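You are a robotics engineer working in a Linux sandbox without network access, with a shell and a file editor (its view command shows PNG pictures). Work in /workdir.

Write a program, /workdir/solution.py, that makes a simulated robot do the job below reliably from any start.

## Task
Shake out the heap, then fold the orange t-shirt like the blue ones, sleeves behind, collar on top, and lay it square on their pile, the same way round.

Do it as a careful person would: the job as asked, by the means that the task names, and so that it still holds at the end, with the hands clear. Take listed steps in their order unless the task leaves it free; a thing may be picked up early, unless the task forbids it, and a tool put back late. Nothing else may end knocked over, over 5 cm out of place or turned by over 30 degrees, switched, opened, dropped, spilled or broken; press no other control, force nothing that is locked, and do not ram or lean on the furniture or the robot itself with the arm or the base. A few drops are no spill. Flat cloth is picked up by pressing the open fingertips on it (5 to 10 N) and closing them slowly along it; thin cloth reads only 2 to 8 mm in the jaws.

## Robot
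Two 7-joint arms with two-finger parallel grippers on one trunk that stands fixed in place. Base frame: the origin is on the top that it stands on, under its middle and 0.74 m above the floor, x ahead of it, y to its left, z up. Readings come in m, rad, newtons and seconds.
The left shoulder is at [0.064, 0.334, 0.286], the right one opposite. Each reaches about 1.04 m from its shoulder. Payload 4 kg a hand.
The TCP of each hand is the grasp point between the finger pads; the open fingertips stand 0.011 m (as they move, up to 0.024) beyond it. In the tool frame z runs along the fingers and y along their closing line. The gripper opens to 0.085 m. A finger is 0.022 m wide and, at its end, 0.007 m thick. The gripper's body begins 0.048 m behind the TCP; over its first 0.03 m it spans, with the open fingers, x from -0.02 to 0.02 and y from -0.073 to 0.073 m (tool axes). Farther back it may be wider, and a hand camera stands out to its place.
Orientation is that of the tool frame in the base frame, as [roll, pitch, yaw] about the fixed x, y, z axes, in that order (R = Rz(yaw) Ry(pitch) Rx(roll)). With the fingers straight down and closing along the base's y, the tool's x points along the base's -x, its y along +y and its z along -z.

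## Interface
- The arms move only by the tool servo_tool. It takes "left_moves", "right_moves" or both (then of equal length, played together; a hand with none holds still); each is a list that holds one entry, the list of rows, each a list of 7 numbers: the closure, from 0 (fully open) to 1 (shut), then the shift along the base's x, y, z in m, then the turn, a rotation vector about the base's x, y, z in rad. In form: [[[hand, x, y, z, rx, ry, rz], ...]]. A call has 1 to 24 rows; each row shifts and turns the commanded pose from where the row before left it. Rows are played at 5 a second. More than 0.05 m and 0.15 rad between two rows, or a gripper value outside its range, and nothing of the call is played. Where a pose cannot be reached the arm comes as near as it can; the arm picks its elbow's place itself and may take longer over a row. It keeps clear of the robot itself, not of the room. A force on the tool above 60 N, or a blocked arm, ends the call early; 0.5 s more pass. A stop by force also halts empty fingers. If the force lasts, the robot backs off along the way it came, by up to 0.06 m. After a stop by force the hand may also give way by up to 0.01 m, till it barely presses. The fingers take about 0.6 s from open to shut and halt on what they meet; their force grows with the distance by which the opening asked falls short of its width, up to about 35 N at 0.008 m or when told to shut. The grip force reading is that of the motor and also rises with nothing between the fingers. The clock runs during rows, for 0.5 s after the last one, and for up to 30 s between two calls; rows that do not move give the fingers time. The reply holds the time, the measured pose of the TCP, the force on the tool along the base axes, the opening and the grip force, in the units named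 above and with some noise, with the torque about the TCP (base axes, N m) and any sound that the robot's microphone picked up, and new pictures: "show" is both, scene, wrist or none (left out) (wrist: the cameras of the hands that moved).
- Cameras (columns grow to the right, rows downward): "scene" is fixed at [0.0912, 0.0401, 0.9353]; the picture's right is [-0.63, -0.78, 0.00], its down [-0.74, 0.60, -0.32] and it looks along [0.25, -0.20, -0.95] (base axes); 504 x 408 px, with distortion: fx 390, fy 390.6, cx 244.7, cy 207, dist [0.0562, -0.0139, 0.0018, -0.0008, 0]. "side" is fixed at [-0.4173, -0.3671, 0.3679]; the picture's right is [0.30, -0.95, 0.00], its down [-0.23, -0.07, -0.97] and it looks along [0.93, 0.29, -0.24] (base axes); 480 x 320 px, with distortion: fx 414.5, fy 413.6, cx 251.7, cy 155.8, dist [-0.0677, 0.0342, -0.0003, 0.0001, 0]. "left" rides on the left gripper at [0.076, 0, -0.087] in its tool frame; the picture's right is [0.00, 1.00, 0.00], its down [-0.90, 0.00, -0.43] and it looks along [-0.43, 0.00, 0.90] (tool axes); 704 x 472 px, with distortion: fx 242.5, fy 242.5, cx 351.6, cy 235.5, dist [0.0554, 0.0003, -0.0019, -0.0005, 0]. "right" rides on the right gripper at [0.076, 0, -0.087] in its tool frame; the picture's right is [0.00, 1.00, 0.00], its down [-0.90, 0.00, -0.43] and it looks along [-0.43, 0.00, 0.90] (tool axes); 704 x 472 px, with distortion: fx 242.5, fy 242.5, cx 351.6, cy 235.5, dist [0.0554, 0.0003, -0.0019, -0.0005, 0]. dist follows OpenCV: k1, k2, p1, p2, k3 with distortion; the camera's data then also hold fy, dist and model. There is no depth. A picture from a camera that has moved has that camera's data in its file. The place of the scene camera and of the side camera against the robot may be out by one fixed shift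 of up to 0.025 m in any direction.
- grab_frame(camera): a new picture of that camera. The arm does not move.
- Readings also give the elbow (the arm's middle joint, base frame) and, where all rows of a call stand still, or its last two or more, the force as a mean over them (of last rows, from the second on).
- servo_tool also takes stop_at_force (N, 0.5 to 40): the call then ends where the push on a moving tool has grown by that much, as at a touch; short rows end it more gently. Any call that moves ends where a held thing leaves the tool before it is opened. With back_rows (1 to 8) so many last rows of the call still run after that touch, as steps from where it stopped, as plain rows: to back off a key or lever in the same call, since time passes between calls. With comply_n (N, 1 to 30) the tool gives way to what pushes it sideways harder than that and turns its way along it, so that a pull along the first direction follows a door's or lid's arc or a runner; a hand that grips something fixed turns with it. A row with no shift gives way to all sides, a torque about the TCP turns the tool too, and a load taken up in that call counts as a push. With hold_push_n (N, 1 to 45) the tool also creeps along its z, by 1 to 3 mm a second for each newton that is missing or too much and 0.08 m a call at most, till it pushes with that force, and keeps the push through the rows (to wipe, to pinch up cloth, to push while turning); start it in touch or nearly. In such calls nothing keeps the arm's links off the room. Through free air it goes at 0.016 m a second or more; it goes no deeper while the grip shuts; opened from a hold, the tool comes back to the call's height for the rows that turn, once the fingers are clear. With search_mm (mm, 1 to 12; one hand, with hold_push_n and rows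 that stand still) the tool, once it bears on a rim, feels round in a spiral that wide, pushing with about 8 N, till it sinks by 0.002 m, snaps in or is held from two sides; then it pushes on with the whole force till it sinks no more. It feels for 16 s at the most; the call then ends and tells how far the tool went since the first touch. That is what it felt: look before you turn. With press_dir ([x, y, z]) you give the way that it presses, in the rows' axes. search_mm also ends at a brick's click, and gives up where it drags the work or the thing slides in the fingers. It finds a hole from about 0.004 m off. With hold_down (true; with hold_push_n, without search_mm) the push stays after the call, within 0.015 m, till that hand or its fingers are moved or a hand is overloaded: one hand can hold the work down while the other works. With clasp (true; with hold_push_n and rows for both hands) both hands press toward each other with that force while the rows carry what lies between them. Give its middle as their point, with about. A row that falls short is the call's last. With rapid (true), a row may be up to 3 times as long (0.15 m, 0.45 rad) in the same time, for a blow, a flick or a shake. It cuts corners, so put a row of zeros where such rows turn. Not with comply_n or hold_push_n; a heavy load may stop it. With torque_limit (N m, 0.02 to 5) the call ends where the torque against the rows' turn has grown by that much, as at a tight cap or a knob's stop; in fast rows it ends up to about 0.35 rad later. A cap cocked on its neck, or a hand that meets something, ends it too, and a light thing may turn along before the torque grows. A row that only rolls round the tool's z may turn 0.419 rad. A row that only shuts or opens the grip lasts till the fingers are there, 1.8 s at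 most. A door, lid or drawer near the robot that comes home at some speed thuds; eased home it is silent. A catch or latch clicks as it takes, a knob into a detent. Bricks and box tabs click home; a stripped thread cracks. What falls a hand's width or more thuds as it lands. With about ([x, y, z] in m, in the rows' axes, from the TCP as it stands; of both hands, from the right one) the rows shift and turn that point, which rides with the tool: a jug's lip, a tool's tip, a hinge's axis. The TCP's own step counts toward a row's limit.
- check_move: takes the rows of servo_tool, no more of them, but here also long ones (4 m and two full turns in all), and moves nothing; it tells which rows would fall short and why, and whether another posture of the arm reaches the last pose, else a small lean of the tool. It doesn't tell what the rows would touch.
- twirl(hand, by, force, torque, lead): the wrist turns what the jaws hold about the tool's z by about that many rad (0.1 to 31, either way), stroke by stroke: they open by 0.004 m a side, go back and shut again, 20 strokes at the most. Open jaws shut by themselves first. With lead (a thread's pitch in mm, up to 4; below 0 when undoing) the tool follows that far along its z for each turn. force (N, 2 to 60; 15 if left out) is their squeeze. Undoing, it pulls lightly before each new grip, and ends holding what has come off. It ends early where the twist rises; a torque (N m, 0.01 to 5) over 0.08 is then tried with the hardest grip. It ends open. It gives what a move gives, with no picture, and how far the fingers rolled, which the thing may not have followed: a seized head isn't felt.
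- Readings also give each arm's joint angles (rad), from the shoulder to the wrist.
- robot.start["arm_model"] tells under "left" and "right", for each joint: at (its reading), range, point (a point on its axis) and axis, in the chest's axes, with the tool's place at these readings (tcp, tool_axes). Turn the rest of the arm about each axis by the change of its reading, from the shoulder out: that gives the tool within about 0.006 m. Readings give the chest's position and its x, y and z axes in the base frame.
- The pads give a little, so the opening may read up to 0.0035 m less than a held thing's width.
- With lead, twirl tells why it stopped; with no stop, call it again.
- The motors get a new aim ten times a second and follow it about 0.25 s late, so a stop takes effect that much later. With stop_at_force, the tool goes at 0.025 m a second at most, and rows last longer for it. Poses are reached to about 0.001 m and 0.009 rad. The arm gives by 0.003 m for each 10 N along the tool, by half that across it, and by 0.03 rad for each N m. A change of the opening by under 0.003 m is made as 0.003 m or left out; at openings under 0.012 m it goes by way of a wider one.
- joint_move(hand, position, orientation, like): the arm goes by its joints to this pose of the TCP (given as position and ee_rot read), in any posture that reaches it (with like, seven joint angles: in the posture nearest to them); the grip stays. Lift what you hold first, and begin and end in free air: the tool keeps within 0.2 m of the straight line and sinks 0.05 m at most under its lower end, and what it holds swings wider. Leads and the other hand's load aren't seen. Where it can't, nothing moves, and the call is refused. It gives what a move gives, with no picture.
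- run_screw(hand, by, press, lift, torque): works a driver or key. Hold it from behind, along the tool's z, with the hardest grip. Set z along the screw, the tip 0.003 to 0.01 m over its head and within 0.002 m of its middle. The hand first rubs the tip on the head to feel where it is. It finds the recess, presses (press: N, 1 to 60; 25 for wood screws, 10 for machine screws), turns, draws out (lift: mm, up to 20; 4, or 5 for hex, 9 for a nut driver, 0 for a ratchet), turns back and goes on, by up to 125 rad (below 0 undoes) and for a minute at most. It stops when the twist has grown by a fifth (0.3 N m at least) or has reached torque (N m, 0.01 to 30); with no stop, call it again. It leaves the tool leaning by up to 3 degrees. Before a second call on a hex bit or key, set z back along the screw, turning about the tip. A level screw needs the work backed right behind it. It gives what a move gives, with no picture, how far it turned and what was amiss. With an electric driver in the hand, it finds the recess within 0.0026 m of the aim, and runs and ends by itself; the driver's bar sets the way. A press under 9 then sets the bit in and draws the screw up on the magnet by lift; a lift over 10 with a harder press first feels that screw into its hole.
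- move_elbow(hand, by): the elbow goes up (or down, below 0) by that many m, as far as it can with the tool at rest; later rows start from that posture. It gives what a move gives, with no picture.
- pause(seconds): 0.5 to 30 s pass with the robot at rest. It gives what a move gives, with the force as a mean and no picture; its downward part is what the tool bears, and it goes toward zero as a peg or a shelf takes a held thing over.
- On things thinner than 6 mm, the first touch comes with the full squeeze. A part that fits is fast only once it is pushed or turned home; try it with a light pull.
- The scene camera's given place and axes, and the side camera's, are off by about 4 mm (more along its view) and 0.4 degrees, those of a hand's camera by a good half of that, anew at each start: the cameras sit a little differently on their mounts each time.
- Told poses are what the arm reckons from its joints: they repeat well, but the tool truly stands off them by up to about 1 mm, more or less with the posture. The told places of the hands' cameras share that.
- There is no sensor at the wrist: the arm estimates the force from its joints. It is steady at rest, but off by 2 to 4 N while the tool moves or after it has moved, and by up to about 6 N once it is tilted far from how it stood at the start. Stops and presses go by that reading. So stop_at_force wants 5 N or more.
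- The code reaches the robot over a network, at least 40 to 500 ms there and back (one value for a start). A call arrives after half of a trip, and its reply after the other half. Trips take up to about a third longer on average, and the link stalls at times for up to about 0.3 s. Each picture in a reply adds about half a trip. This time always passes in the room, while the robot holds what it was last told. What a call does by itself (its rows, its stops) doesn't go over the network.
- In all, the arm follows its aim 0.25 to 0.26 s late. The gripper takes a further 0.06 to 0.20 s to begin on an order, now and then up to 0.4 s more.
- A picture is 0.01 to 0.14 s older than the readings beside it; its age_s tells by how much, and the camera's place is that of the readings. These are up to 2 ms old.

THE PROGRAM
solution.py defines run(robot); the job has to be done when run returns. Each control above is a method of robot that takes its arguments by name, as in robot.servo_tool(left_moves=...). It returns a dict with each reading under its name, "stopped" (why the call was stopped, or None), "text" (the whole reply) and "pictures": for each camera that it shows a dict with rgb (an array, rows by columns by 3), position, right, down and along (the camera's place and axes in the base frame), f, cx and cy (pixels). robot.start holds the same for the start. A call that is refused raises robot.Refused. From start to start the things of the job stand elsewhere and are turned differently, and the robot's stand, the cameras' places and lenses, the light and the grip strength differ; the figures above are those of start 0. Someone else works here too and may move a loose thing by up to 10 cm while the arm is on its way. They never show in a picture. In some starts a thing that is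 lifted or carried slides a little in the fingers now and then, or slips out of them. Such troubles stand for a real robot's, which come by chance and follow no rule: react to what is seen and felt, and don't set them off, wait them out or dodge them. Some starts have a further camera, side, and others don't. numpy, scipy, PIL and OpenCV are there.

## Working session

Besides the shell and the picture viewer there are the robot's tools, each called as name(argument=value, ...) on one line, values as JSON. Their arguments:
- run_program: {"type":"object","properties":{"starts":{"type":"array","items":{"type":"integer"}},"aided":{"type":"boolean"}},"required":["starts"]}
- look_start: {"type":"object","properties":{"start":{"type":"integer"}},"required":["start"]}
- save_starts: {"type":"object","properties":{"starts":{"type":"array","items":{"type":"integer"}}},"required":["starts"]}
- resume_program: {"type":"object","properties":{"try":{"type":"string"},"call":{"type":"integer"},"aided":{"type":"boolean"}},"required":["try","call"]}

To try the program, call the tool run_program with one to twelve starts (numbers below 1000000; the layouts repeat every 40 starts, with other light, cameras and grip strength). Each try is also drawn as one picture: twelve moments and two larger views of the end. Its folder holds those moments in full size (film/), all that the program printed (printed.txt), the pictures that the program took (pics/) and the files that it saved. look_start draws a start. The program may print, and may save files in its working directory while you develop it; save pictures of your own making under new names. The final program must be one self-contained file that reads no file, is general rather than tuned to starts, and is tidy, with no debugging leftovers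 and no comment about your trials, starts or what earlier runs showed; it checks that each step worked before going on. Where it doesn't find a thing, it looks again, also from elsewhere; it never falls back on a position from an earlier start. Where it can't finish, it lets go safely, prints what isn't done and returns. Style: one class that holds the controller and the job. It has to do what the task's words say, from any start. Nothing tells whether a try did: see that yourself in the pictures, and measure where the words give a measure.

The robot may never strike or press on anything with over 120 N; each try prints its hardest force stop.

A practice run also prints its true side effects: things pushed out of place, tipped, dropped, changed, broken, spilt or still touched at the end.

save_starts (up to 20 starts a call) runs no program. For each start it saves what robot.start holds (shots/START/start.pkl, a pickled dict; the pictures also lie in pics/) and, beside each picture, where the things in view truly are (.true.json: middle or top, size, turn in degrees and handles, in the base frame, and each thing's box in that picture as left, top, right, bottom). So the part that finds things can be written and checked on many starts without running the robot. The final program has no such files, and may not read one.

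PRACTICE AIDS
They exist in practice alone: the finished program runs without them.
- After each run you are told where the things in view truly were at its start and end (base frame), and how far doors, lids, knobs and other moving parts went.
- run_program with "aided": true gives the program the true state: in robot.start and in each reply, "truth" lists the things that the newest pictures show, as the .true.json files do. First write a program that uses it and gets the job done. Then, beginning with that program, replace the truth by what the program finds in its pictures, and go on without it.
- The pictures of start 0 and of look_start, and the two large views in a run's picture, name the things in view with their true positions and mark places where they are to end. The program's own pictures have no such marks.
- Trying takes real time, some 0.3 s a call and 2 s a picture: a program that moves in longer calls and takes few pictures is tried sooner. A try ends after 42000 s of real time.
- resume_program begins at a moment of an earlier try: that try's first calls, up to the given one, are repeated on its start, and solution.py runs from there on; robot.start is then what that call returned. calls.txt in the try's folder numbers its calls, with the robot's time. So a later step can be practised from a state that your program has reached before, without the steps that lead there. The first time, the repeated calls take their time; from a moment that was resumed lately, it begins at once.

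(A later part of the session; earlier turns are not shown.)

```bash
cd /workdir; cat dev/p/3_vision.py; cat dev/build.py; cat dev/v1.py
```

```text
    # Seeing

    def view(self, camera, height=None):
        """Take a picture, redraw it from above and sort its colours."""
        picture = self.robot.grab_frame(camera=camera)["pictures"][camera]
        eye = np.array(picture["position"], float)
        level = self.ground(GRID) + 0.005 if height is None else np.full(GRID.shape[:2], height)
        rays = np.dstack([GRID, level]) - eye
        x, y, depth = (rays @ np.array(picture[axis]) for axis in ("right", "down", "along"))
        x, y = x / np.maximum(depth, 0.01), y / np.maximum(depth, 0.01)
        k1, k2, p1, p2, k3 = picture.get("dist", np.zeros(5))
        r2 = np.minimum(x * x + y * y, 4)
        scale = 1 + r2 * (k1 + r2 * (k2 + r2 * k3))
        column = (x * scale + 2 * p1 * x * y + p2 * (r2 + 2 * x * x)) * picture["f"] + picture["cx"]
        row = ((y * scale + 2 * p2 * x * y + p1 * (r2 + 2 * y * y))
               * picture.get("fy", picture["f"]) + picture["cy"])
        rows, columns = picture["rgb"].shape[:2]
        seen = (r2 < 4) & (column > 2) & (column < columns - 3) & (row > 2) & (row < rows - 3)
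        seen &= ~self.hidden(camera, eye, rays[::4, ::4])
        rgb = cv2.remap(picture["rgb"], column.astype(np.float32), row.astype(np.float32),
                        cv2.INTER_LINEAR)

        shade = np.log(cv2.GaussianBlur(rgb, (3, 3), 0) + 8.0)
        colour = np.dstack([shade[..., 0] - shade[..., 1], shade[..., 2] - shade[..., 1],
                            shade[..., 1]])
        green = seen & (colour[..., 0] < -0.06) & (colour[..., 1] < 0.02) & (shade[..., 1] > 4)
        if green.sum() < 500:
            green = np.ones_like(seen)
        tint = self.tint.setdefault(camera, np.median(colour[green][:, :2], 0))
        red, blue, light = np.moveaxis(colour - [*tint, np.median(colour[green][:, 2])], -1, 0)
        warmth = red - blue
        seen &= ~grown(despeckled((light < -0.6) & (abs(warmth) < 0.3), 0.004), 0.004)
        return View(rgb, seen, table=seen & (abs(red) < 0.11) & (abs(blue) < 0.11),
                    orange=seen & (warmth > 0.42), blue=seen & (warmth < -0.2),
                    white=seen & (abs(warmth) <= 0.42) & (red > 0.08) & (light > 0.2))

    def hidden(self, camera, eye, rays):
        """The cells that the robot hides from a camera."""
        balls = [STAND]
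        for hand in HANDS:
            arm = np.c_[self.limbs(hand, self.at[hand]), ARM_RADII]
            balls.append(arm[len(HAND_BALLS):] if hand == camera else arm)
        balls = np.concatenate(balls)
        offsets = balls[:, :3] - eye
        along = unit(rays) @ offsets.T
        blocked = (along > 0) & ((offsets ** 2).sum(1) - along ** 2 < balls[:, 3] ** 2)
        return np.kron(blocked.any(-1), np.ones((4, 4), bool))

    def hold_camera_over(self, centre, points=None, height=0.55):
        """Bring a hand's camera over a place and park the other hand. Returns the hand."""
        choices = []
        for hand, turn, tilt, drop in itertools.product(
                HANDS, np.arange(-1.5, 1.6, 0.5), (0, 0.2), (0, 0.05, 0.1, 0.15)):
            yaw = heading(centre - SHOULDER[hand][XY]) + turn
            ahead = towards(yaw)
            goal = pose(centre + ahead * ((height - drop) * np.tan(0.13 - tilt) - 0.076 + 0.087 * tilt),
                        height - drop - 0.087 - 0.076 * tilt, yaw, -ahead * tilt)
            depth = 0 if points is None else np.ptp(points @ ahead)
            cost = (self.strain(hand, goal[None])[0] + 12 * drop + 3 * tilt + 8 * depth
                    + 0.3 * abs(turn) + self.tangle_with_parked(hand, goal))
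            choices.append((cost, hand, goal))
        _, hand, goal = min(choices, key=lambda choice: choice[0])
        self.travel({hand: goal, OTHER[hand]: self.parked(OTHER[hand])})
        for each in HANDS:
            self.square_elbow(each)
        self.play({hand: [self.at[hand]]})
        return hand

    def tangle_with_parked(self, hand, goal):
        poses = {hand: goal, OTHER[hand]: self.parked(OTHER[hand])}
        return self.crowding(poses["left"][None], poses["right"][None])[0, 0]

    def survey(self):
        """Find the table top, the heap and the pile."""
        for reach, spread in ((0.38, 0.28), (0.3, 0.2), (0.42, 0.4)):
            self.travel({hand: pose((reach, spread * SIDE[hand]), 0.44) for hand in HANDS})
            self.play({"left": [self.at["left"]]})
            views = [self.view(hand, 0.0) for hand in HANDS]
            self.travel({hand: self.parked(hand) for hand in HANDS})
            views.append(self.view("scene", 0.0))
            parts = [largest(despeckled(view.table, 0.012)) for view in views]
            top = hull(np.any(parts, 0) | (norm(GRID, axis=-1) < 0.06))
            self.edge_distance = CELL * (ndimage.distance_transform_edt(top)
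                                         - ndimage.distance_transform_edt(~top))
            heap, pile = (max((largest(despeckled(getattr(view, colour) & top, 0.006))
                               for view in views), key=area) for colour in ("orange", "blue"))
            if area(heap) > 0.003 and area(pile) > 0.003:
                self.centre = GRID[heap].mean(0)
                self.find_pile(GRID[pile].mean(0))
                return
        raise Setback("the heap or the pile is not to be seen")

    def find_pile(self, near):
        """Measure the pile from straight above. Its print lies at the end of the fold."""
        for _ in range(3):
            view = self.view(self.hold_camera_over(near, height=0.48), PILE_HEIGHT - 0.006)
            blue = largest(despeckled(view.blue & (self.edge_distance > 0), 0.004))
            if area(blue) < 0.003:
                continue
            centre, sides, angle = cv2.minAreaRect(GRID[blue].astype(np.float32))
            centre, offset = np.array(centre), norm(centre - near)
            near = centre
            star = largest(despeckled(view.white & hull(blue), 0.004))
            if offset < 0.04 and star.any() and 0.16 < min(sides) and max(sides) < 0.28:
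                collar = towards(np.radians(angle + 90 * (sides[1] > sides[0])))
                collar *= np.sign(collar @ (centre - GRID[star].mean(0)))
                self.pile = Pile(centre, collar, np.sort(sides))
                self.places.clear()
                return
        raise Setback("the pile could not be measured")

    def pile_distance(self, points):
        """How far points lie outside the pile; negative on it."""
        if self.pile is None:
            return np.ones(points.shape[:-1])
        beyond = abs(local(self.pile.centre, self.pile.collar, points)) - self.pile.size / 2
        return norm(np.maximum(beyond, 0), axis=-1) + np.minimum(beyond.max(-1), 0)

    def ground(self, points):
        return PILE_HEIGHT * (self.pile_distance(points) < 0)

    def shirt_mask(self, view):
        """The shirt, and its print if that shows."""
        orange = despeckled(view.orange & (self.edge_distance > -0.004), 0.002)
        labels, count = ndimage.label(despeckled(view.white & hull(largest(orange)), 0.002))
        star = np.zeros_like(orange)
        for label in range(1, count + 1):
            patch = labels == label
            rim = grown(patch, 0.008) & ~grown(patch, 0.002)
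            if rim.any() and orange[rim].mean() > 0.4 and view.blue[rim].mean() < 0.08:
                star |= patch
        mask = largest(orange | (grown(star, 0.004) & hull(largest(orange))))
        return ndimage.binary_fill_holes(mask), star

    def look(self, expected=None, height=None):
        """Find the shirt, from more than one place if a part of it is out of sight."""
        centre = self.centre if expected is None else expected.mean(0)
        merged = None
        for attempt in range(5):
            view = self.view(self.hold_camera_over(centre, expected), height)
            if merged is not None:
                fill = view.seen & ~merged.seen
                view = View(np.where(fill[..., None], view.rgb, merged.rgb),
                            *(np.where(fill, new, old) for new, old in zip(view[1:], merged[1:])))
            mask, star = self.shirt_mask(view)
            if area(mask) < 0.004:
                merged, expected = None, None
                centre = np.array([0.28, 0.2 * (attempt % 3 - 1)])
                continue
            unseen = grown(mask, 0.006) & ~view.seen & (cdist(GRID.reshape(-1, 2), UPRIGHTS)
                                                        .min(1).reshape(mask.shape) > 0.09)
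            self.centre = GRID[mask].mean(0)
            if merged is not None or (area(unseen) < 2e-4 and norm(self.centre - centre) < 0.1):
                outline = GRID[mask & ~ndimage.binary_erosion(mask)]
                return Cloth(mask, GRID[mask], outline, star, view)
            if norm(self.centre - centre) < 0.1:
                merged, centre = view, (GRID[unseen].mean(0) + self.centre) / 2
            else:
                centre = self.centre
        raise Setback("the shirt is not to be seen")

    def pile_has_moved(self, view):
        blue = largest(despeckled(view.blue & (self.edge_distance > 0), 0.006))
        return area(blue & (self.pile_distance(GRID) > 0.045)) > 0.002

    def still_there(self, cloth, hand, point):
        """Whether a hovering hand sees the shirt under it as it lay before."""
        view = self.view(hand)
        near = view.seen & cloth.view.seen & (norm(GRID - point, axis=-1) < 0.06)
        missing = near & ~grown(~cloth.mask | cloth.star, 0.014) & (view.table | view.blue)
        extra = near & ~grown(cloth.mask, 0.025) & view.orange & (self.edge_distance > 0.01)
        return area(missing | extra) < 0.0007

    # Recognising how the shirt lies

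    @staticmethod
    def thumbnail(mask, spot, ahead):
        """A coarse picture of a mask around a cell, with a direction upward."""
        axes = 4 * np.array([-left_of(ahead), ahead])[:, ::-1].T
        warp = np.c_[axes, np.array(spot)[::-1] - axes @ [39.5, 39.5]]
        flags = cv2.INTER_LINEAR | cv2.WARP_INVERSE_MAP
        return cv2.warpAffine(mask, warp, (80, 80), flags=flags).ravel()

    def folded_shapes(self):
        """The outlines of the shirt folded once, along any line, with its landmarks."""
        pictures, layouts = [], []
        for angle in np.radians(np.arange(0, 360, 5)):
            normal = towards(angle)
            extent = (OUTLINE @ normal).max()
            for flap in np.arange(0, extent - normal @ (0, LENGTH / 2), 0.015):
                origin = normal * (extent - flap)
                outline = local(origin, normal, OUTLINE)
                outline[:, 0] -= (shift := outline[:, 0].mean())
                picture = np.zeros((320, 300), np.uint8)
                for mirror in (1, -1):
                    cells = np.c_[outline[:, 1] * mirror / CELL + 300, outline[:, 0] / CELL + 160]
                    cv2.fillPoly(picture, [np.int32(cells * 16)], 1, shift=4)
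                moments = cv2.moments(picture)
                spot = np.array([moments["m01"], moments["m10"]]) / moments["m00"]
                picture = cv2.blur(picture.astype(np.float32), (4, 4))
                pictures.append(self.thumbnail(picture[::-1].copy(), (319 - spot[0], spot[1]),
                                               np.array([0.0, 1.0]))[::1])
                middle = (spot - [160, 300]) * CELL + [shift, 0]
                layouts.append((origin, normal, flap, middle))
        return np.array(pictures), layouts

    def recognise(self, cloth, drag):
        """Match the shirt, just laid down along a direction, to one folded once."""
        pictures, layouts = self.shapes
        centre = cloth.points.mean(0)
        soft = cv2.blur(cloth.mask.astype(np.float32), (4, 4))
        aheads = towards(heading(drag) + np.radians(np.arange(-20, 21, 2.5)))
        seen = np.array([self.thumbnail(soft, (centre - GRID[0, 0]) / CELL, ahead)
                         for ahead in aheads])
        common = pictures @ seen.T
        match = common / ((pictures ** 2).sum(1)[:, None] + (seen ** 2).sum(1) - common)
        if area(cloth.star) > 0.0015:
            stars = np.array([self.folded(layout, np.array(STAR)) for layout in layouts])
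            found = local(centre, aheads, GRID[cloth.star].mean(0))
            match -= np.maximum(cdist(stars, found) - 0.035, 0)
        index, turn = np.unravel_index(match.argmax(), match.shape)
        layout = layouts[index]
        origin, normal, flap, _ = layout

        def at(points):
            return place(centre, aheads[turn], self.folded(layout, points))

        def landmark(point, outward):
            twin = point - 2 * ((point - origin) @ normal) * normal
            if cv2.pointPolygonTest(OUTLINE.astype(np.float32), tuple(twin), True) > 0.028:
                return None
            return self.tip_near(cloth, at(point), unit(at(point + 0.002 * outward) - at(point)))

        corners = [landmark(point, unit(np.array([np.sign(point[0]), -1]))) for point in CORNERS]
        cuffs = [landmark(point, unit(np.array([np.sign(point[0]), 0.2]))) for point in CUFFS]
        collar = [unit(at(np.array([0, y + 0.002])) - at(np.array([0, y]))) for y in (0.06, 0.28)]
        return Shape(match[index, turn], flap, collar, corners, cuffs)

    @staticmethod
    def folded(layout, points):
        """Where points of the flat shirt come to lie, from the middle of the folded one."""
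        origin, normal, _, middle = layout
        points = local(origin, normal, points)
        points[..., 1] = -abs(points[..., 1])
        return points - middle

    @staticmethod
    def tip_near(cloth, point, outward):
        """The point of the outline that sticks out farthest near a place, if there is one."""
        near = cloth.outline[norm(cloth.outline - point, axis=1) < 0.055]
        return near[np.argmax(near @ outward)] if len(near) else None

    def fit_flat(self, cloth, collar):
        """Bend the outline of the flat shirt onto the one seen.

        Returns the middle of the hem, the direction to the collar and the share of
        the outline, sleeves aside, that is where it should be.
        """
        samples = np.concatenate([
            np.linspace(a, b, int(norm(b - a) / 0.006), endpoint=False)
            for a, b in zip(OUTLINE, np.roll(OUTLINE, -1, 0))])
        x, y = abs(samples[:, 0]), samples[:, 1]
        samples = samples[(y < 0.22) | (x < 0.115)]

        def basis(points):
            x, y = points[:, 0], points[:, 1] - LENGTH / 2
            return np.c_[np.ones_like(x), x, y, 5 * x * y, 5 * y * y]

        start = place(cloth.points.mean(0), collar, samples - (0, 0.21))
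        rigid = np.linalg.lstsq(basis(samples), start, rcond=None)[0]
        terms, stiffness = rigid, np.diag([0, 0.02, 0.02, 0.05, 0.05])
        for reach in np.geomspace(0.04, 0.008, 40):
            guess = basis(samples) @ terms
            distances = cdist(guess, cloth.outline)
            nearest, miss = cloth.outline[distances.argmin(1)], distances.min(1)
            visible = (lookup(self.edge_distance, guess) > 0.004) & lookup(cloth.view.seen, guess)
            weighted = basis(samples).T * visible / (1 + (miss / reach) ** 4)
            prior = terms * [[1], [1], [1], [0], [0]]
            terms = np.linalg.solve(weighted @ basis(samples) + stiffness,
                                    weighted @ nearest + stiffness @ prior)
        hem, waist, neck = basis(np.array([(0, 0), (0, 0.13), (0, LENGTH)])) @ terms
        ahead = unit(neck - waist)
        sizes = norm(terms[1:3], axis=1)
        share = np.mean(miss[visible] < 0.012) * (0.9 < sizes.min() and sizes.max() < 1.1)
        return neck + ahead * ((hem - neck) @ ahead), ahead, share

import glob,sys
src=''.join(open(f).read() for f in sorted(glob.glob('/workdir/dev/p/[0-9]_*.py')))
open('/workdir/dev/core.py','w').write(src)
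if len(sys.argv)>1:
    open('/workdir/solution.py','w').write(src+(open('/workdir/dev/'+sys.argv[1]+'.py').read() if sys.argv[1]!='final' else ''))
import sys,glob,re,time; sys.path.insert(0,'/workdir/dev')
from core import *; from mont import mont; from geo import loadpic
import pickle
class R:
    def grab_frame(s,camera): return {'pictures':{camera:s.pic}}
r=R(); r.start=pickle.load(open('/workdir/shots/32/start.pkl','rb'))
t=time.time(); f=ShirtFolder(r); print('init',time.time()-t,f.shapes[0].shape)
f.at={h:f.parked(h) for h in HANDS}
def px(p): i=(p-GRID[0,0])/CELL; return (int(699-i[1]),int(499-i[0]))
out=[]
for d in sorted(glob.glob('/workdir/runs/00[58]_start*')):
    s=int(d.split('start')[1]); e={13:.51,25:.51,34:.565}.get(s%40,.612)
    f.edge_distance=np.minimum(e-GRID[...,0],.5-abs(GRID[...,1])); f.tint={}
    for m in sorted(glob.glob(d+'/m*.png')):
        if not re.search('diam|sleeves|flat',m): continue
        im=cv2.imread(m)[...,::-1]
        if im.shape[0]!=500: continue
        r.pic=dict(rgb=im.copy(),position=[.3,0,50],right=[0,-1,0],down=[-1,0,0],along=[0,0,-1],f=25000,cx=350,cy=250)
        f.hidden=lambda *a: np.zeros(GRID.shape[:2],bool)
        t=time.time(); v=f.view('right'); mask,star=f.shirt_mask(v)
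        if area(mask)<.004: continue
        c=Cloth(mask,GRID[mask],GRID[mask&~ndimage.binary_erosion(mask)],star,v)
        best=max((f.recognise(c,np.array([k,0.])) for k in ((1,-1) if 'flat' in m else (1,))),key=lambda s:s.match); sh=best
        o=im[...,::-1].copy()
        for p in c.outline: o[px(p)[::-1]]=(255,255,255)
        o[star[::-1,::-1]]=(255,0,255)
        for k,col in ((sh.corners,(0,0,255)),(sh.cuffs,(255,0,0))):
            for p in k:
                if p is not None: cv2.circle(o,px(p),5,col,2)
        tx=f"{d.split('/')[-1][2]} {s} m{sh.match:.2f} f{sh.flap:.2f}"
        if sh.flap<.07:
            O,a,share=f.fit_flat(c,sh.collar[1]); tx+=f' s{share:.2f}'
            for x in (-.093,0,.093): cv2.line(o,px(place(O,a,(x,0))),px(place(O,a,(x,.42))),(0,0,0),1)
        o=o[70:350,240:560].copy(); cv2.putText(o,tx,(3,16),0,.6,(0,255,255),2); out.append(o)
print(len(out),time.time()-t)
cv2.imwrite('/workdir/v/a.png',mont(out,9,.68))
```

```bash
cd /workdir; cat dev/e4.py
```

```text
MOCK = False
VAR = {0.0146: "HO.a", 0.0446: "HO.b", 0.0848: "HO.side", 0.0787: "HO.d", 0.0587: "CO.a", 0.0934: "CO.drag", 0.0644: "CO.carry", 0.0559: "UL.a", 0.0234: "FU.a", 0.0221: "CO.fold", 0.0568: "HO.c", 0.0168: "UL.low"}
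class Exp(Base2):
    edge = 0.61
    def park(self, h): return np.array([0.36, 0.5 if h == "left" else -0.5, 0.33])
    def near_yaw(self, h, p, a, fixed=False):
        hd = ang(p[:2] - SH[h]); return hd + (np.clip(wrap(a - hd), -2.7, 2.7) if fixed else wrap(2 * (a - hd)) / 2)
    def look(self, c, tag, h="right"):
        p = np.array([min(c[0] + 0.06, 0.45), c[1], 0.42]); o = OTHER[h]
        up = lambda k: W(np.r_[self.pos(k)[:2], max(0.2, self.pos(k)[2])])
        self.fast({h: [up(h), W(p, 0.0, 0, lean=(0, 0))], o: [up(o), W(self.park(o), 0.0, 0, lean=(0, 0))]})
        self.rows({h: [[0] * 7]})
        im = top(self.snap(h)[0], 0.005 if h == "right" else 0.055); self.save(im, tag); self.say("looked " + tag)
        for k in (h, o):
            if abs(self.last[k + "_joint angles"][2]) > 0.3: self.posture(k, self.pos(k), 0.0)
        m = orange(im); white = (im.min(-1) > 0.8 * im.max(-1)) & (im.min(-1) > 170) & (cv2.dilate(m.astype("u1"), np.ones((41, 41))) > 0)
        return blob((m | white) & (GX < self.edge), c)
    def film(self, tag):
        if time.time() - self.t0 > 9000: raise RuntimeError("out of time")
        if MOCK: self.robot.shot(tag)
        else: self.save(self.snap("side")[0]["rgb"], "s" + tag)
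        self.say(tag)
    def pinch(self, at, w=0.06, fixed=False, lean=None, inward=None, z=0.0, still=0.0):
        """still = 1: the inner finger stays at the given point"""
        at = {h: (np.array(g[:2]), self.near_yaw(h, g, a, fixed)) for h, (g, a) in at.items()}
        L = {h: vec(a) * (lean or 0) for h, (g, a) in at.items()}
        for tries in range(3):
            t = lean or 0; z0, z1 = z + (reachout(w) + 0.002) * np.cos(t) + .008 * np.sin(t), z + 0.0255 * np.cos(t) + .008 * np.sin(t)
            off = {h: vec(a) * .022 * np.sin(t) for h, (g, a) in at.items()}
            out = {h: -perp(vec(a)) * np.sign(perp(vec(a)) @ inward[h]) * still * w / 2 for h, (g, a) in at.items()}
            if not tries: self.fast({h: [W(np.r_[g + out[h] + off[h], 0.13], a, closure(w), lean=L[h])] for h, (g, a) in at.items()})
            self.path({h: [W(np.r_[g + out[h] + off[h], z + 0.05], a, closure(w)), W(np.r_[g + out[h] + off[h], z0], n=2)] + [W(np.r_[g + off[h] + out[h] * (1 - k / 5) + vec(a) * 0.0008 * (-1) ** k, z0 + (z1 - z0) * np.sqrt(k / 5)], g=closure(w * (1 - k / 5))) for k in range(1, 6)] + [W(np.r_[g + off[h], z1], n=2)] for h, (g, a) in at.items()})
            if self.last["stopped"]: self.path({h: [W(np.r_[g, z1 + .004], a, 1, 4)] for h, (g, a) in at.items()})
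            self.say(f"pinched w{w} still {still}")
            if self.view:
                for h, p in zip(at, self.snap(*at)): self.save(p["rgb"][100:420, 190:510], "p" + h[0])
            at = {h: (g + inward[h] * (0.008 if not still or tries else 0), a) for h, (g, a) in at.items() if self.last[h + "_grip_width"] < 0.0012}
            if not at: break
            w = min(0.08, w + 0.012); still = 0; self.log("EMPTY", list(at))
            self.path({h: [W(np.r_[self.pos(h)[:2], z + 0.05], g=closure(w), n=3)] for h in at})
    def release(self, hands=HANDS, away=(0, 0), w=0.03):
        self.path({h: [W(self.pos(h) + [0, 0, 0.004], g=closure(w), n=3), W(self.pos(h) + np.r_[np.array(away) * .6, 0.012], n=2), W(self.pos(h) + np.r_[away, 0.07])] for h in hands})
    def lay2(self, span, drop, end, d, tag, shake=False):
        n = perp(d) * np.sign(d[0]); side = {"left": 1, "right": -1}
        def P(h, back, z): return np.r_[end - d * back + side[h] * n * span / 2, z]
        turn = wrap(ang(n) - ang(self.pos("left") - self.pos("right")))
        self.go({h: [W(np.r_[self.pos(h)[:2], 0.08]), W(P(h, drop + 0.02, drop + 0.08), self.yaw(h) + turn)] for h in HANDS}); self.say("hang")
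        if shake: self.go({h: [W(P(h, drop + 0.02, drop + z)) for z in (.15, .05, .15, .07)] for h in HANDS}, step=0.12, turn=0.4, rapid=True)
        self.film("hang")
        self.go({h: [W(P(h, drop - 0.08, drop - 0.03)), W(P(h, 0.04, 0.06)), W(P(h, 0, 0.032))] for h in HANDS})
        self.release(w=0.04); self.say("laid")
        return self.look(end - d * drop / 2, tag)
    def corner(self, pts, k, inset=0.022):
        near = pts[np.linalg.norm(pts - k, axis=1) < 0.06]
        out = unit(k - near.mean(0))
        return k - inset * out, ang(out)
    def tips(self, pts, pair, inset):
        K = np.array(self.truth["own_corners"])[:, :2]
        g = [self.corner(pts, k, inset) for k in sorted([K[i] for i in pair], key=lambda k: -k[1])]
        self.pinch(dict(zip(HANDS, g)), inward={h: -vec(a[1]) for h, a in zip(HANDS, g)})
        return np.linalg.norm(g[0][0] - g[1][0])
    def flatten(self):
        self.view = False; c = np.array([0.371, -0.108])
        for h in HANDS: self.posture(h, self.park(h), 0.0)
        pts = self.look(c, "heap")
        k = np.array(self.truth["own_corners"][3][:2]); c = pts.mean(0)
        tip = pts[np.argmax(np.linalg.norm(pts - c, axis=1) - 2 * np.maximum(np.linalg.norm(pts - k, axis=1) - .05, 0))]
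        h, o, s, mid = "right", "left", -1, np.array([0.36, -0.108])
        g = self.corner(pts, tip, 0.016); self.pinch({h: g}, .05, inward={h: -vec(g[1])})
        def P(y, z): return np.r_[mid + [0, s * y], z]
        for it in range(5):
            self.go({h: [W(np.r_[self.pos(h)[:2], 0.15]), W(P(-0.2, 0.53), self.near_yaw(h, P(0, 0), self.yaw(h)) if it == 0 else None)]})
            if it != 1: self.go({h: [W(P(-0.2, z)) for z in (.42, .54, .42, .52)]}, step=0.13, turn=0.4, rapid=True)
            self.go({h: [W(P(-0.1, 0.38)), W(P(0.17, 0.08)), W(P(0.21, 0.055))], o: [W(), W(np.r_[0.42, mid[1] - s * 0.23, 0.3], 0.0, 0), W()]})
            im = top(self.snap(o)[0], 0.005); self.save(im, "rope"); self.say("rope")
            pts = blob(orange(im) & (GX < self.edge), mid); d = np.linalg.norm(pts - self.pos(h)[:2], axis=1)
            if self.last[h + "_grip_width"] < .0012: self.log("LOST"); self.path({h: [W(self.pos(h) + [0, 0, .1], g=0)]}); d *= .5
            g = self.corner(pts, pts[np.argmax(d)], .018)
            span = d.max() - .018; self.log("span", span)
            if span < .2: self.release([h], w=.05); self.fast({h: [W(self.park(h), 0.0, 0)]})
            self.pinch({o: g}, .05, inward={o: -vec(g[1])})
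            if span > 0.365: break
            if span >= .2: self.release([h], w=.05); self.fast({h: [W(np.r_[self.pos(h)[:2], .25], g=0), W(self.park(h), 0.0)]})
            h, o, s = o, h, -s
        pts = self.lay2(span + 0.035, 0.27, np.array([0.51, mid[1]]), np.array([1.0, 0]), "diam", True)
        for it in range(4):
            K = np.array(self.truth["own_corners"])[:, :2]; cont = cv2.convexHull(pts.astype("f4"))
            depth = [cv2.pointPolygonTest(cont, tuple(map(float, k)), True) for k in K]; self.log("depth", np.round(depth, 3))
            if max(depth[:2]) < (0.025 if it == 0 else 0.07) and np.linalg.norm(K[0] - K[1]) > 0.2:
                self.tips(pts, (0, 1), 0.016)
                far = (K[1, 1] > K[0, 1]) != self.v.startswith("FU")
                if self.v.startswith("FU"): far = far
                self.far = far
                pts = self.lay2(0.292, 0.40, np.array([0.185, -0.08] if far else [0.585, -0.1]), -vec(-.14) if far else vec(-.1), "flat", it > 1)
                if self.truth["lies_open"] > 0.8: break
            else:
                d = self.tips(pts, (2, 3), 0.022)
                pts = self.lay2(max(0.41, d), 0.3, np.array([0.54, mid[1]]), np.array([1.0, 0]), "sleeves", True)
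        return pts
    def frame(self, pts, ey):
        """shirt's axes from its outline"""
        ey = unit(ey)
        for it in range(2):
            Q = np.c_[pts @ -perp(ey), pts @ ey]; y0 = np.percentile(Q[:, 1], 1); L = np.percentile(Q[:, 1], 99.5) - y0
            ys = np.linspace(.04, .21 if L > .3 and np.ptp(Q[:, 0]) > .27 else L - .05, 8); m = [(lambda x: (x.min() + x.max()) / 2)(Q[abs(Q[:, 1] - y0 - y) < .004, 0]) for y in ys]
            k, b = np.polyfit(ys, m, 1)
            if it == 0: ey = unit(ey - perp(ey) * np.clip(k, -.15, .15))
        self.ey, self.ex = ey, -perp(ey); self.O = self.ex * np.mean(m) + ey * y0
        return self.local(pts)
    def local(self, pts): return np.c_[(pts - self.O) @ self.ex, (pts - self.O) @ self.ey]
    def P(self, x, y, z): return np.r_[self.O + self.ex * x + self.ey * y, z]
    def relook(self, tag, y=0.21): 
        pts = self.look(self.P(0, y, 0)[:2], tag); self.pts = pts
        if MOCK: self.robot.film.append(self.robot.topview())
        Q = self.local(pts); self.log("  extent", Q.min(0).round(3), Q.max(0).round(3)); return Q
    def xs(self, Q, y): x = Q[abs(Q[:, 1] - y) < .008, 0]; return x.min(), x.max()
    def ys(self, Q, x): y = Q[abs(Q[:, 0] - x) < .008, 1]; return y.min(), y.max()
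    def along(self, a, b):
        """hands for two points on a line that runs away from the robot"""
        pa, pb = self.P(*a, 0), self.P(*b, 0); near, far = (a, b) if pa[0] < pb[0] else (b, a)
        return {"left": near, "right": far} if min(pa, pb, key=lambda p: p[0])[1] < -0.06 else {"right": near, "left": far}
    def across(self, a, b): return dict(zip(HANDS, sorted((a, b), key=lambda q: -self.P(*q, 0)[1])))
    def side(self, Q, s, f, w, inset, k, pitch, still):
        i = (s + 1) // 2; xe = self.xs(Q, 0.035)[i]; xm = self.xs(Q, 0.15)[i]
        hem = (xe - s * inset, self.ys(Q, xe - s * .025)[0] + 0.02)
        U = Q[Q[:, 1] > .2]; t = U[np.argmax(U @ [s * .93, .37])]; y = t[1] - 0.024; sl = (self.xs(Q, y)[i] - s * inset, y)
        K = self.along(hem, sl); line = xm - s * (0.157 - f - (1 - still) * w * .3); self.log("side", s, np.round(hem, 3), np.round(sl, 3), line)
        self.pinch({h: (self.P(*q, 0), ang(self.ey)) for h, q in K.items()}, w, inward={h: -s * self.ex for h in K}, still=still)
        self.go({h: [W(self.P(line + (x - line) * np.cos(a), y, .026 + abs(x - line) * k * np.sin(a) + .014 * a / np.pi), lean=-s * self.ex * pitch * a / np.pi) for a in np.linspace(0, np.pi, 9)[1:]] for h, (x, y) in K.items()})
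        self.film("side"); self.release(away=-s * self.ex * 0.012)
        return self.relook("side")
    def under(self, Q, s, f):
        i = (s + 1) // 2; line = self.xs(Q, 0.15)[i] - s * (0.157 - f); lo, hi = self.ys(Q, line)
        K = self.along((line, lo + .02), (line, hi - .025))
        self.pinch({h: (self.P(*q, 0), ang(self.ey)) for h, q in K.items()}, .05, inward={h: -s * self.ex for h in K})
        self.go({h: [W(self.P(x - s * dx, y, z), n=2) for dx, z in ((.02, .07), (.08, .15), (.12, .18), (.08, .14), (.03, .07), (-.01, .036))] for h, (x, y) in K.items()})
        self.film("under"); self.release(); return self.relook("under")
    def ends(self, Q, end, inset, xin, w, lean=0.15, across=False, still=1):
        """pinch two corners of the low (0) or high (1) end"""
        sg = 1 if end else -1; yb = self.ys(Q, np.median(Q[:, 0]))[end] - sg * 0.05; lo, hi = self.xs(Q, yb)
        K = self.across(*[(x, self.ys(Q, x + (np.sign((lo + hi) / 2 - x) * .015 if across else 0))[end] - sg * inset) for x in (lo + xin, hi - xin)])
        out = {h: self.ex * np.sign(q[0] - (lo + hi) / 2) for h, q in K.items()}; self.log("ends", {h: np.round(q, 3) for h, q in K.items()})
        if across: self.pinch({h: (self.P(*q, 0), 0.0 + wrap(2 * ang(self.ey)) / 2) for h, q in K.items()}, w, inward={h: -out[h] for h in K}, still=still); self.leans = {h: np.zeros(2) for h in HANDS}
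        else: self.pinch({h: (self.P(*q, 0), ang(out[h])) for h, q in K.items()}, w, True, lean, inward={h: -sg * self.ey for h in K}, still=still)
        return K, {h: o * lean for h, o in out.items()}
    def half(self, K, L, y1, k, pitch):
        y0 = np.mean([q[1] for q in K.values()]); d = self.ey * np.sign(y1 - y0)
        self.go({h: [W(self.P(x, (y0 + y1) / 2 + (y0 - y1) / 2 * np.cos(a) + (y - y0) * (1 - a / np.pi), .026 + k * np.sin(a) + .022 * a / np.pi), lean=L[h] + d * pitch * a / np.pi) for a in np.linspace(0, np.pi, 15)[1:]] for h, (x, y) in K.items()})
        self.film("half"); self.release(away=d * 0.012)
        return self.relook("half", y1 + (y0 - y1) / 4)
    def G(self, x, y, z): return np.r_[self.pc + self.py * y + perp(self.py) * -x, z]
    def onto(self, L, length, end, d, pitch=0.0, zend=0.088):
        """hang from both hands and drag along d (+1: toward the robot) to the pile's y = end"""
        a, b = self.pos("left"), self.pos("right"); half = np.linalg.norm(a - b) / 2 + .003; X = {"left": half, "right": -half}
        turn = wrap(ang(self.G(1, 0, 0) - self.G(0, 0, 0)) - ang(a - b)); top = length + .03
        self.go({h: [W(self.pos(h) + [0, 0, .03], n=2), W(self.pos(h) + np.r_[(self.pts.mean(0) - (a + b)[:2] / 2) * 1.2, top + .04], n=7, lean=L[h])] for h in HANDS}); self.film("lift")
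        self.go({h: [W(self.G(X[h], end - d * (length + .03), top + .06), self.yaw(h) + turn, n=10), W(n=2)] for h in HANDS}); self.film("over")
        self.go({h: [W(self.G(X[h], end - d * (length + .01), top + .02), n=2), W(self.G(X[h], end - d * length * .55, top * .55 + .045), n=4), W(self.G(X[h], end - d * .03, zend + .012), n=4, lean=L[h] + self.py * d * pitch), W(self.G(X[h], end, zend), n=2)] for h in HANDS})
        self.film("down"); self.release(away=self.py * d * .015, w=.04)
    def fold(self, pts, ey):
        self.view = not MOCK; v = self.v; Q = self.frame(pts, ey); self.log("frame", self.O, self.ey)
        if v.startswith("FU"):
            for s in (1, -1): Q = self.under(Q, s, .092)
        else:
            par = {"HO.a": (.04, .026, .7, .4, 1), "HO.b": (.04, .006, .7, .0, 0), "HO.c": (.03, .026, .9, .4, 1), "HO.d": (.035, .02, .7, 0, 1), "CO.a": (.04, .01, .6, .3, 0), "UL.a": (.03, .02, .8, .3, 1), "HO.side": (.04, .032, .8, .3, 1)}.get(v, (.036, .026, .7, .3, 1))
            for s in (1, -1): Q = self.side(Q, s, {"HO.b": .1, "HO.d": .1, "UL.a": .1}.get(v, .094), *par)
        Q = self.frame(self.pts, self.ey); top = Q[:, 1].max(); self.log("strip", top, [np.round(self.xs(Q, y), 3) for y in (.03, .12, .21, .3, .36)])
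        if v.startswith("HO"):
            dep = {"HO.b": .02, "HO.c": .03}.get(v, .026); K, L = self.ends(Q, 0, dep, .022, .04); y1 = self.ys(Q, .07)[1] - dep - {"HO.a": .012, "HO.d": .02}.get(v, .0)
            Q = self.half(K, L, y1, .12, .25)
            if v == "HO.side": K, L = self.ends(Q, 1, .018, .03, .05, across=True); self.onto(L, .2, .075, 1)
            else:
                dep, w, still = {"HO.a": (.04, .06, 1), "HO.b": (.01, .06, 0), "HO.c": (.03, .05, 1), "HO.d": (.05, .06, 1)}[v]
                K, L = self.ends(Q, 1, dep, .022, w, still=still); self.onto(L, .21 - max(dep, .03), .105 - max(dep, .03), 1, .3)
        if v.startswith("CO"):
            K, L = self.ends(Q, 1, .035, {"CO.a": .038, "CO.drag": .03}.get(v, .024), .05)
            Q = self.half(K, L, .04, {"CO.a": .06, "CO.drag": .09, "CO.fold": .04}.get(v, .14), .25)
            if v == "CO.a": K, L = self.ends(Q, 0, .04, .022, .06); self.onto(L, .17, .065, 1, .3)
            if v == "CO.fold": K, L = self.ends(Q, 1, .03, .02, .05); self.slide(K, .0)
            if v == "CO.drag":
                s = 1 if self.ex[1] > 0 else -1; lo, hi = self.ys(Q, 0.06 * s); K = self.along(*[(self.xs(Q, y)[(s + 1) // 2] - s * .03, y) for y in (lo + .025, hi - .025)])
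                self.pinch({h: (self.P(*q, 0), 0.0) for h, q in K.items()}, .05, inward={h: -s * self.ex for h in K}, still=1); self.slide(K, .0)
            if v == "CO.carry":
                y = (Q[:, 1].min() + Q[:, 1].max()) / 2; lo, hi = self.xs(Q, y); K = self.across((lo + .022, y), (hi - .022, y))
                self.pinch({h: (self.P(*q, 0), 0.0) for h, q in K.items()}, .045, inward={h: -np.sign(q[0]) * self.ex for h, q in K.items()}, still=1); self.slide(K, .06)
        if v.startswith("UL"):
            K, L = self.ends(Q, 1, .035, .03, .05); half = np.linalg.norm(self.pos("left") - self.pos("right")) / 2 + .003; X = {"left": half, "right": -half}; d = 1 if self.far else -1
            turn = wrap(ang(self.G(1, 0, 0) - self.G(0, 0, 0)) - ang(self.pos("left") - self.pos("right")))
            self.go({h: [W(self.pos(h) + [0, 0, .03], n=2), W(self.P(K[h][0], .2, .28), n=7), W(self.P(K[h][0], .1, .48), n=5)] for h in HANDS}); self.film("lift")
            self.go({h: [W(self.G(X[h], d * .13, .48), self.yaw(h) + turn, n=10), W(n=2)] for h in HANDS}); self.film("over")
            way = ((.12, .44), (0, .34), (-.11, .24), (-.09, .21), (0, .16), (.05, .11), (.07, .088)) if v == "UL.a" else ((.13, .44), (0, .33), (-.13, .23), (-.09, .17), (0, .11), (.07, .09))
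            self.go({h: [W(self.G(X[h], d * y, z), n=3) for y, z in way[:3]] for h in HANDS}); self.film("mid")
            self.go({h: [W(self.G(X[h], d * y, z), n=3) for y, z in way[3:]] for h in HANDS}); self.film("down"); self.release(away=self.py * d * .015, w=.04)
        if v.startswith("FU"):
            lo, hi = self.xs(Q, .2); K = self.across((lo + .02, .2), (hi - .02, .2)); out = {h: self.ex * np.sign(q[0] - (lo + hi) / 2) for h, q in K.items()}
            self.pinch({h: (self.P(*q, 0), ang(out[h])) for h, q in K.items()}, .05, True, .15, {h: -o for h, o in out.items()}); d = 1 if self.far else -1
            self.onto({h: o * .15 for h, o in out.items()}, .22, d * .10, d)
        self.look(self.pc, "end", "left")
        if MOCK: self.robot.film.append(self.robot.topview(self.pc))
    def slide(self, K, lift):
        Q = self.local(self.pts); c = (Q.min(0) + Q.max(0)) / 2; sg = -np.sign(self.ey @ self.py); ey = -self.py * sg; ex = -perp(ey); turn = wrap(ang(ey) - ang(self.ey))
        T = {h: self.pc + ex * (q[0] - c[0]) + ey * (q[1] - c[1]) for h, q in K.items()}; z = .095 + lift
        self.go({h: [W(np.r_[self.pos(h)[:2] + unit(T[h] - self.pos(h)[:2]) * .02, z], n=4), W(np.r_[(self.pos(h)[:2] * .35 + T[h] * .65), z], self.yaw(h) + turn, n=9)] for h in HANDS}); self.film("slide")
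        self.go({h: [W(np.r_[T[h], z], n=6), W(np.r_[T[h], .086], n=3)] for h in HANDS}); self.film("down"); self.release(w=.04)
    def job(self):
        self.v = VAR.get(round(self.robot.start["left_position"][1], 4), "HO.a"); self.log("variant", self.v); print(self.v)
        self.pc, self.py = np.array([0.427, 0.242]), vec(np.radians(174))
        pts = self.flatten(); K = np.array(self.truth["own_corners"])[:, :2]
        self.fold(pts, np.array(self.truth["neck"][:2]) - K[:2].mean(0))
def run(robot):
    e = Exp(robot)
    try: e.job()
    except Exception:
        import traceback; e.log(traceback.format_exc()); print("error")
```

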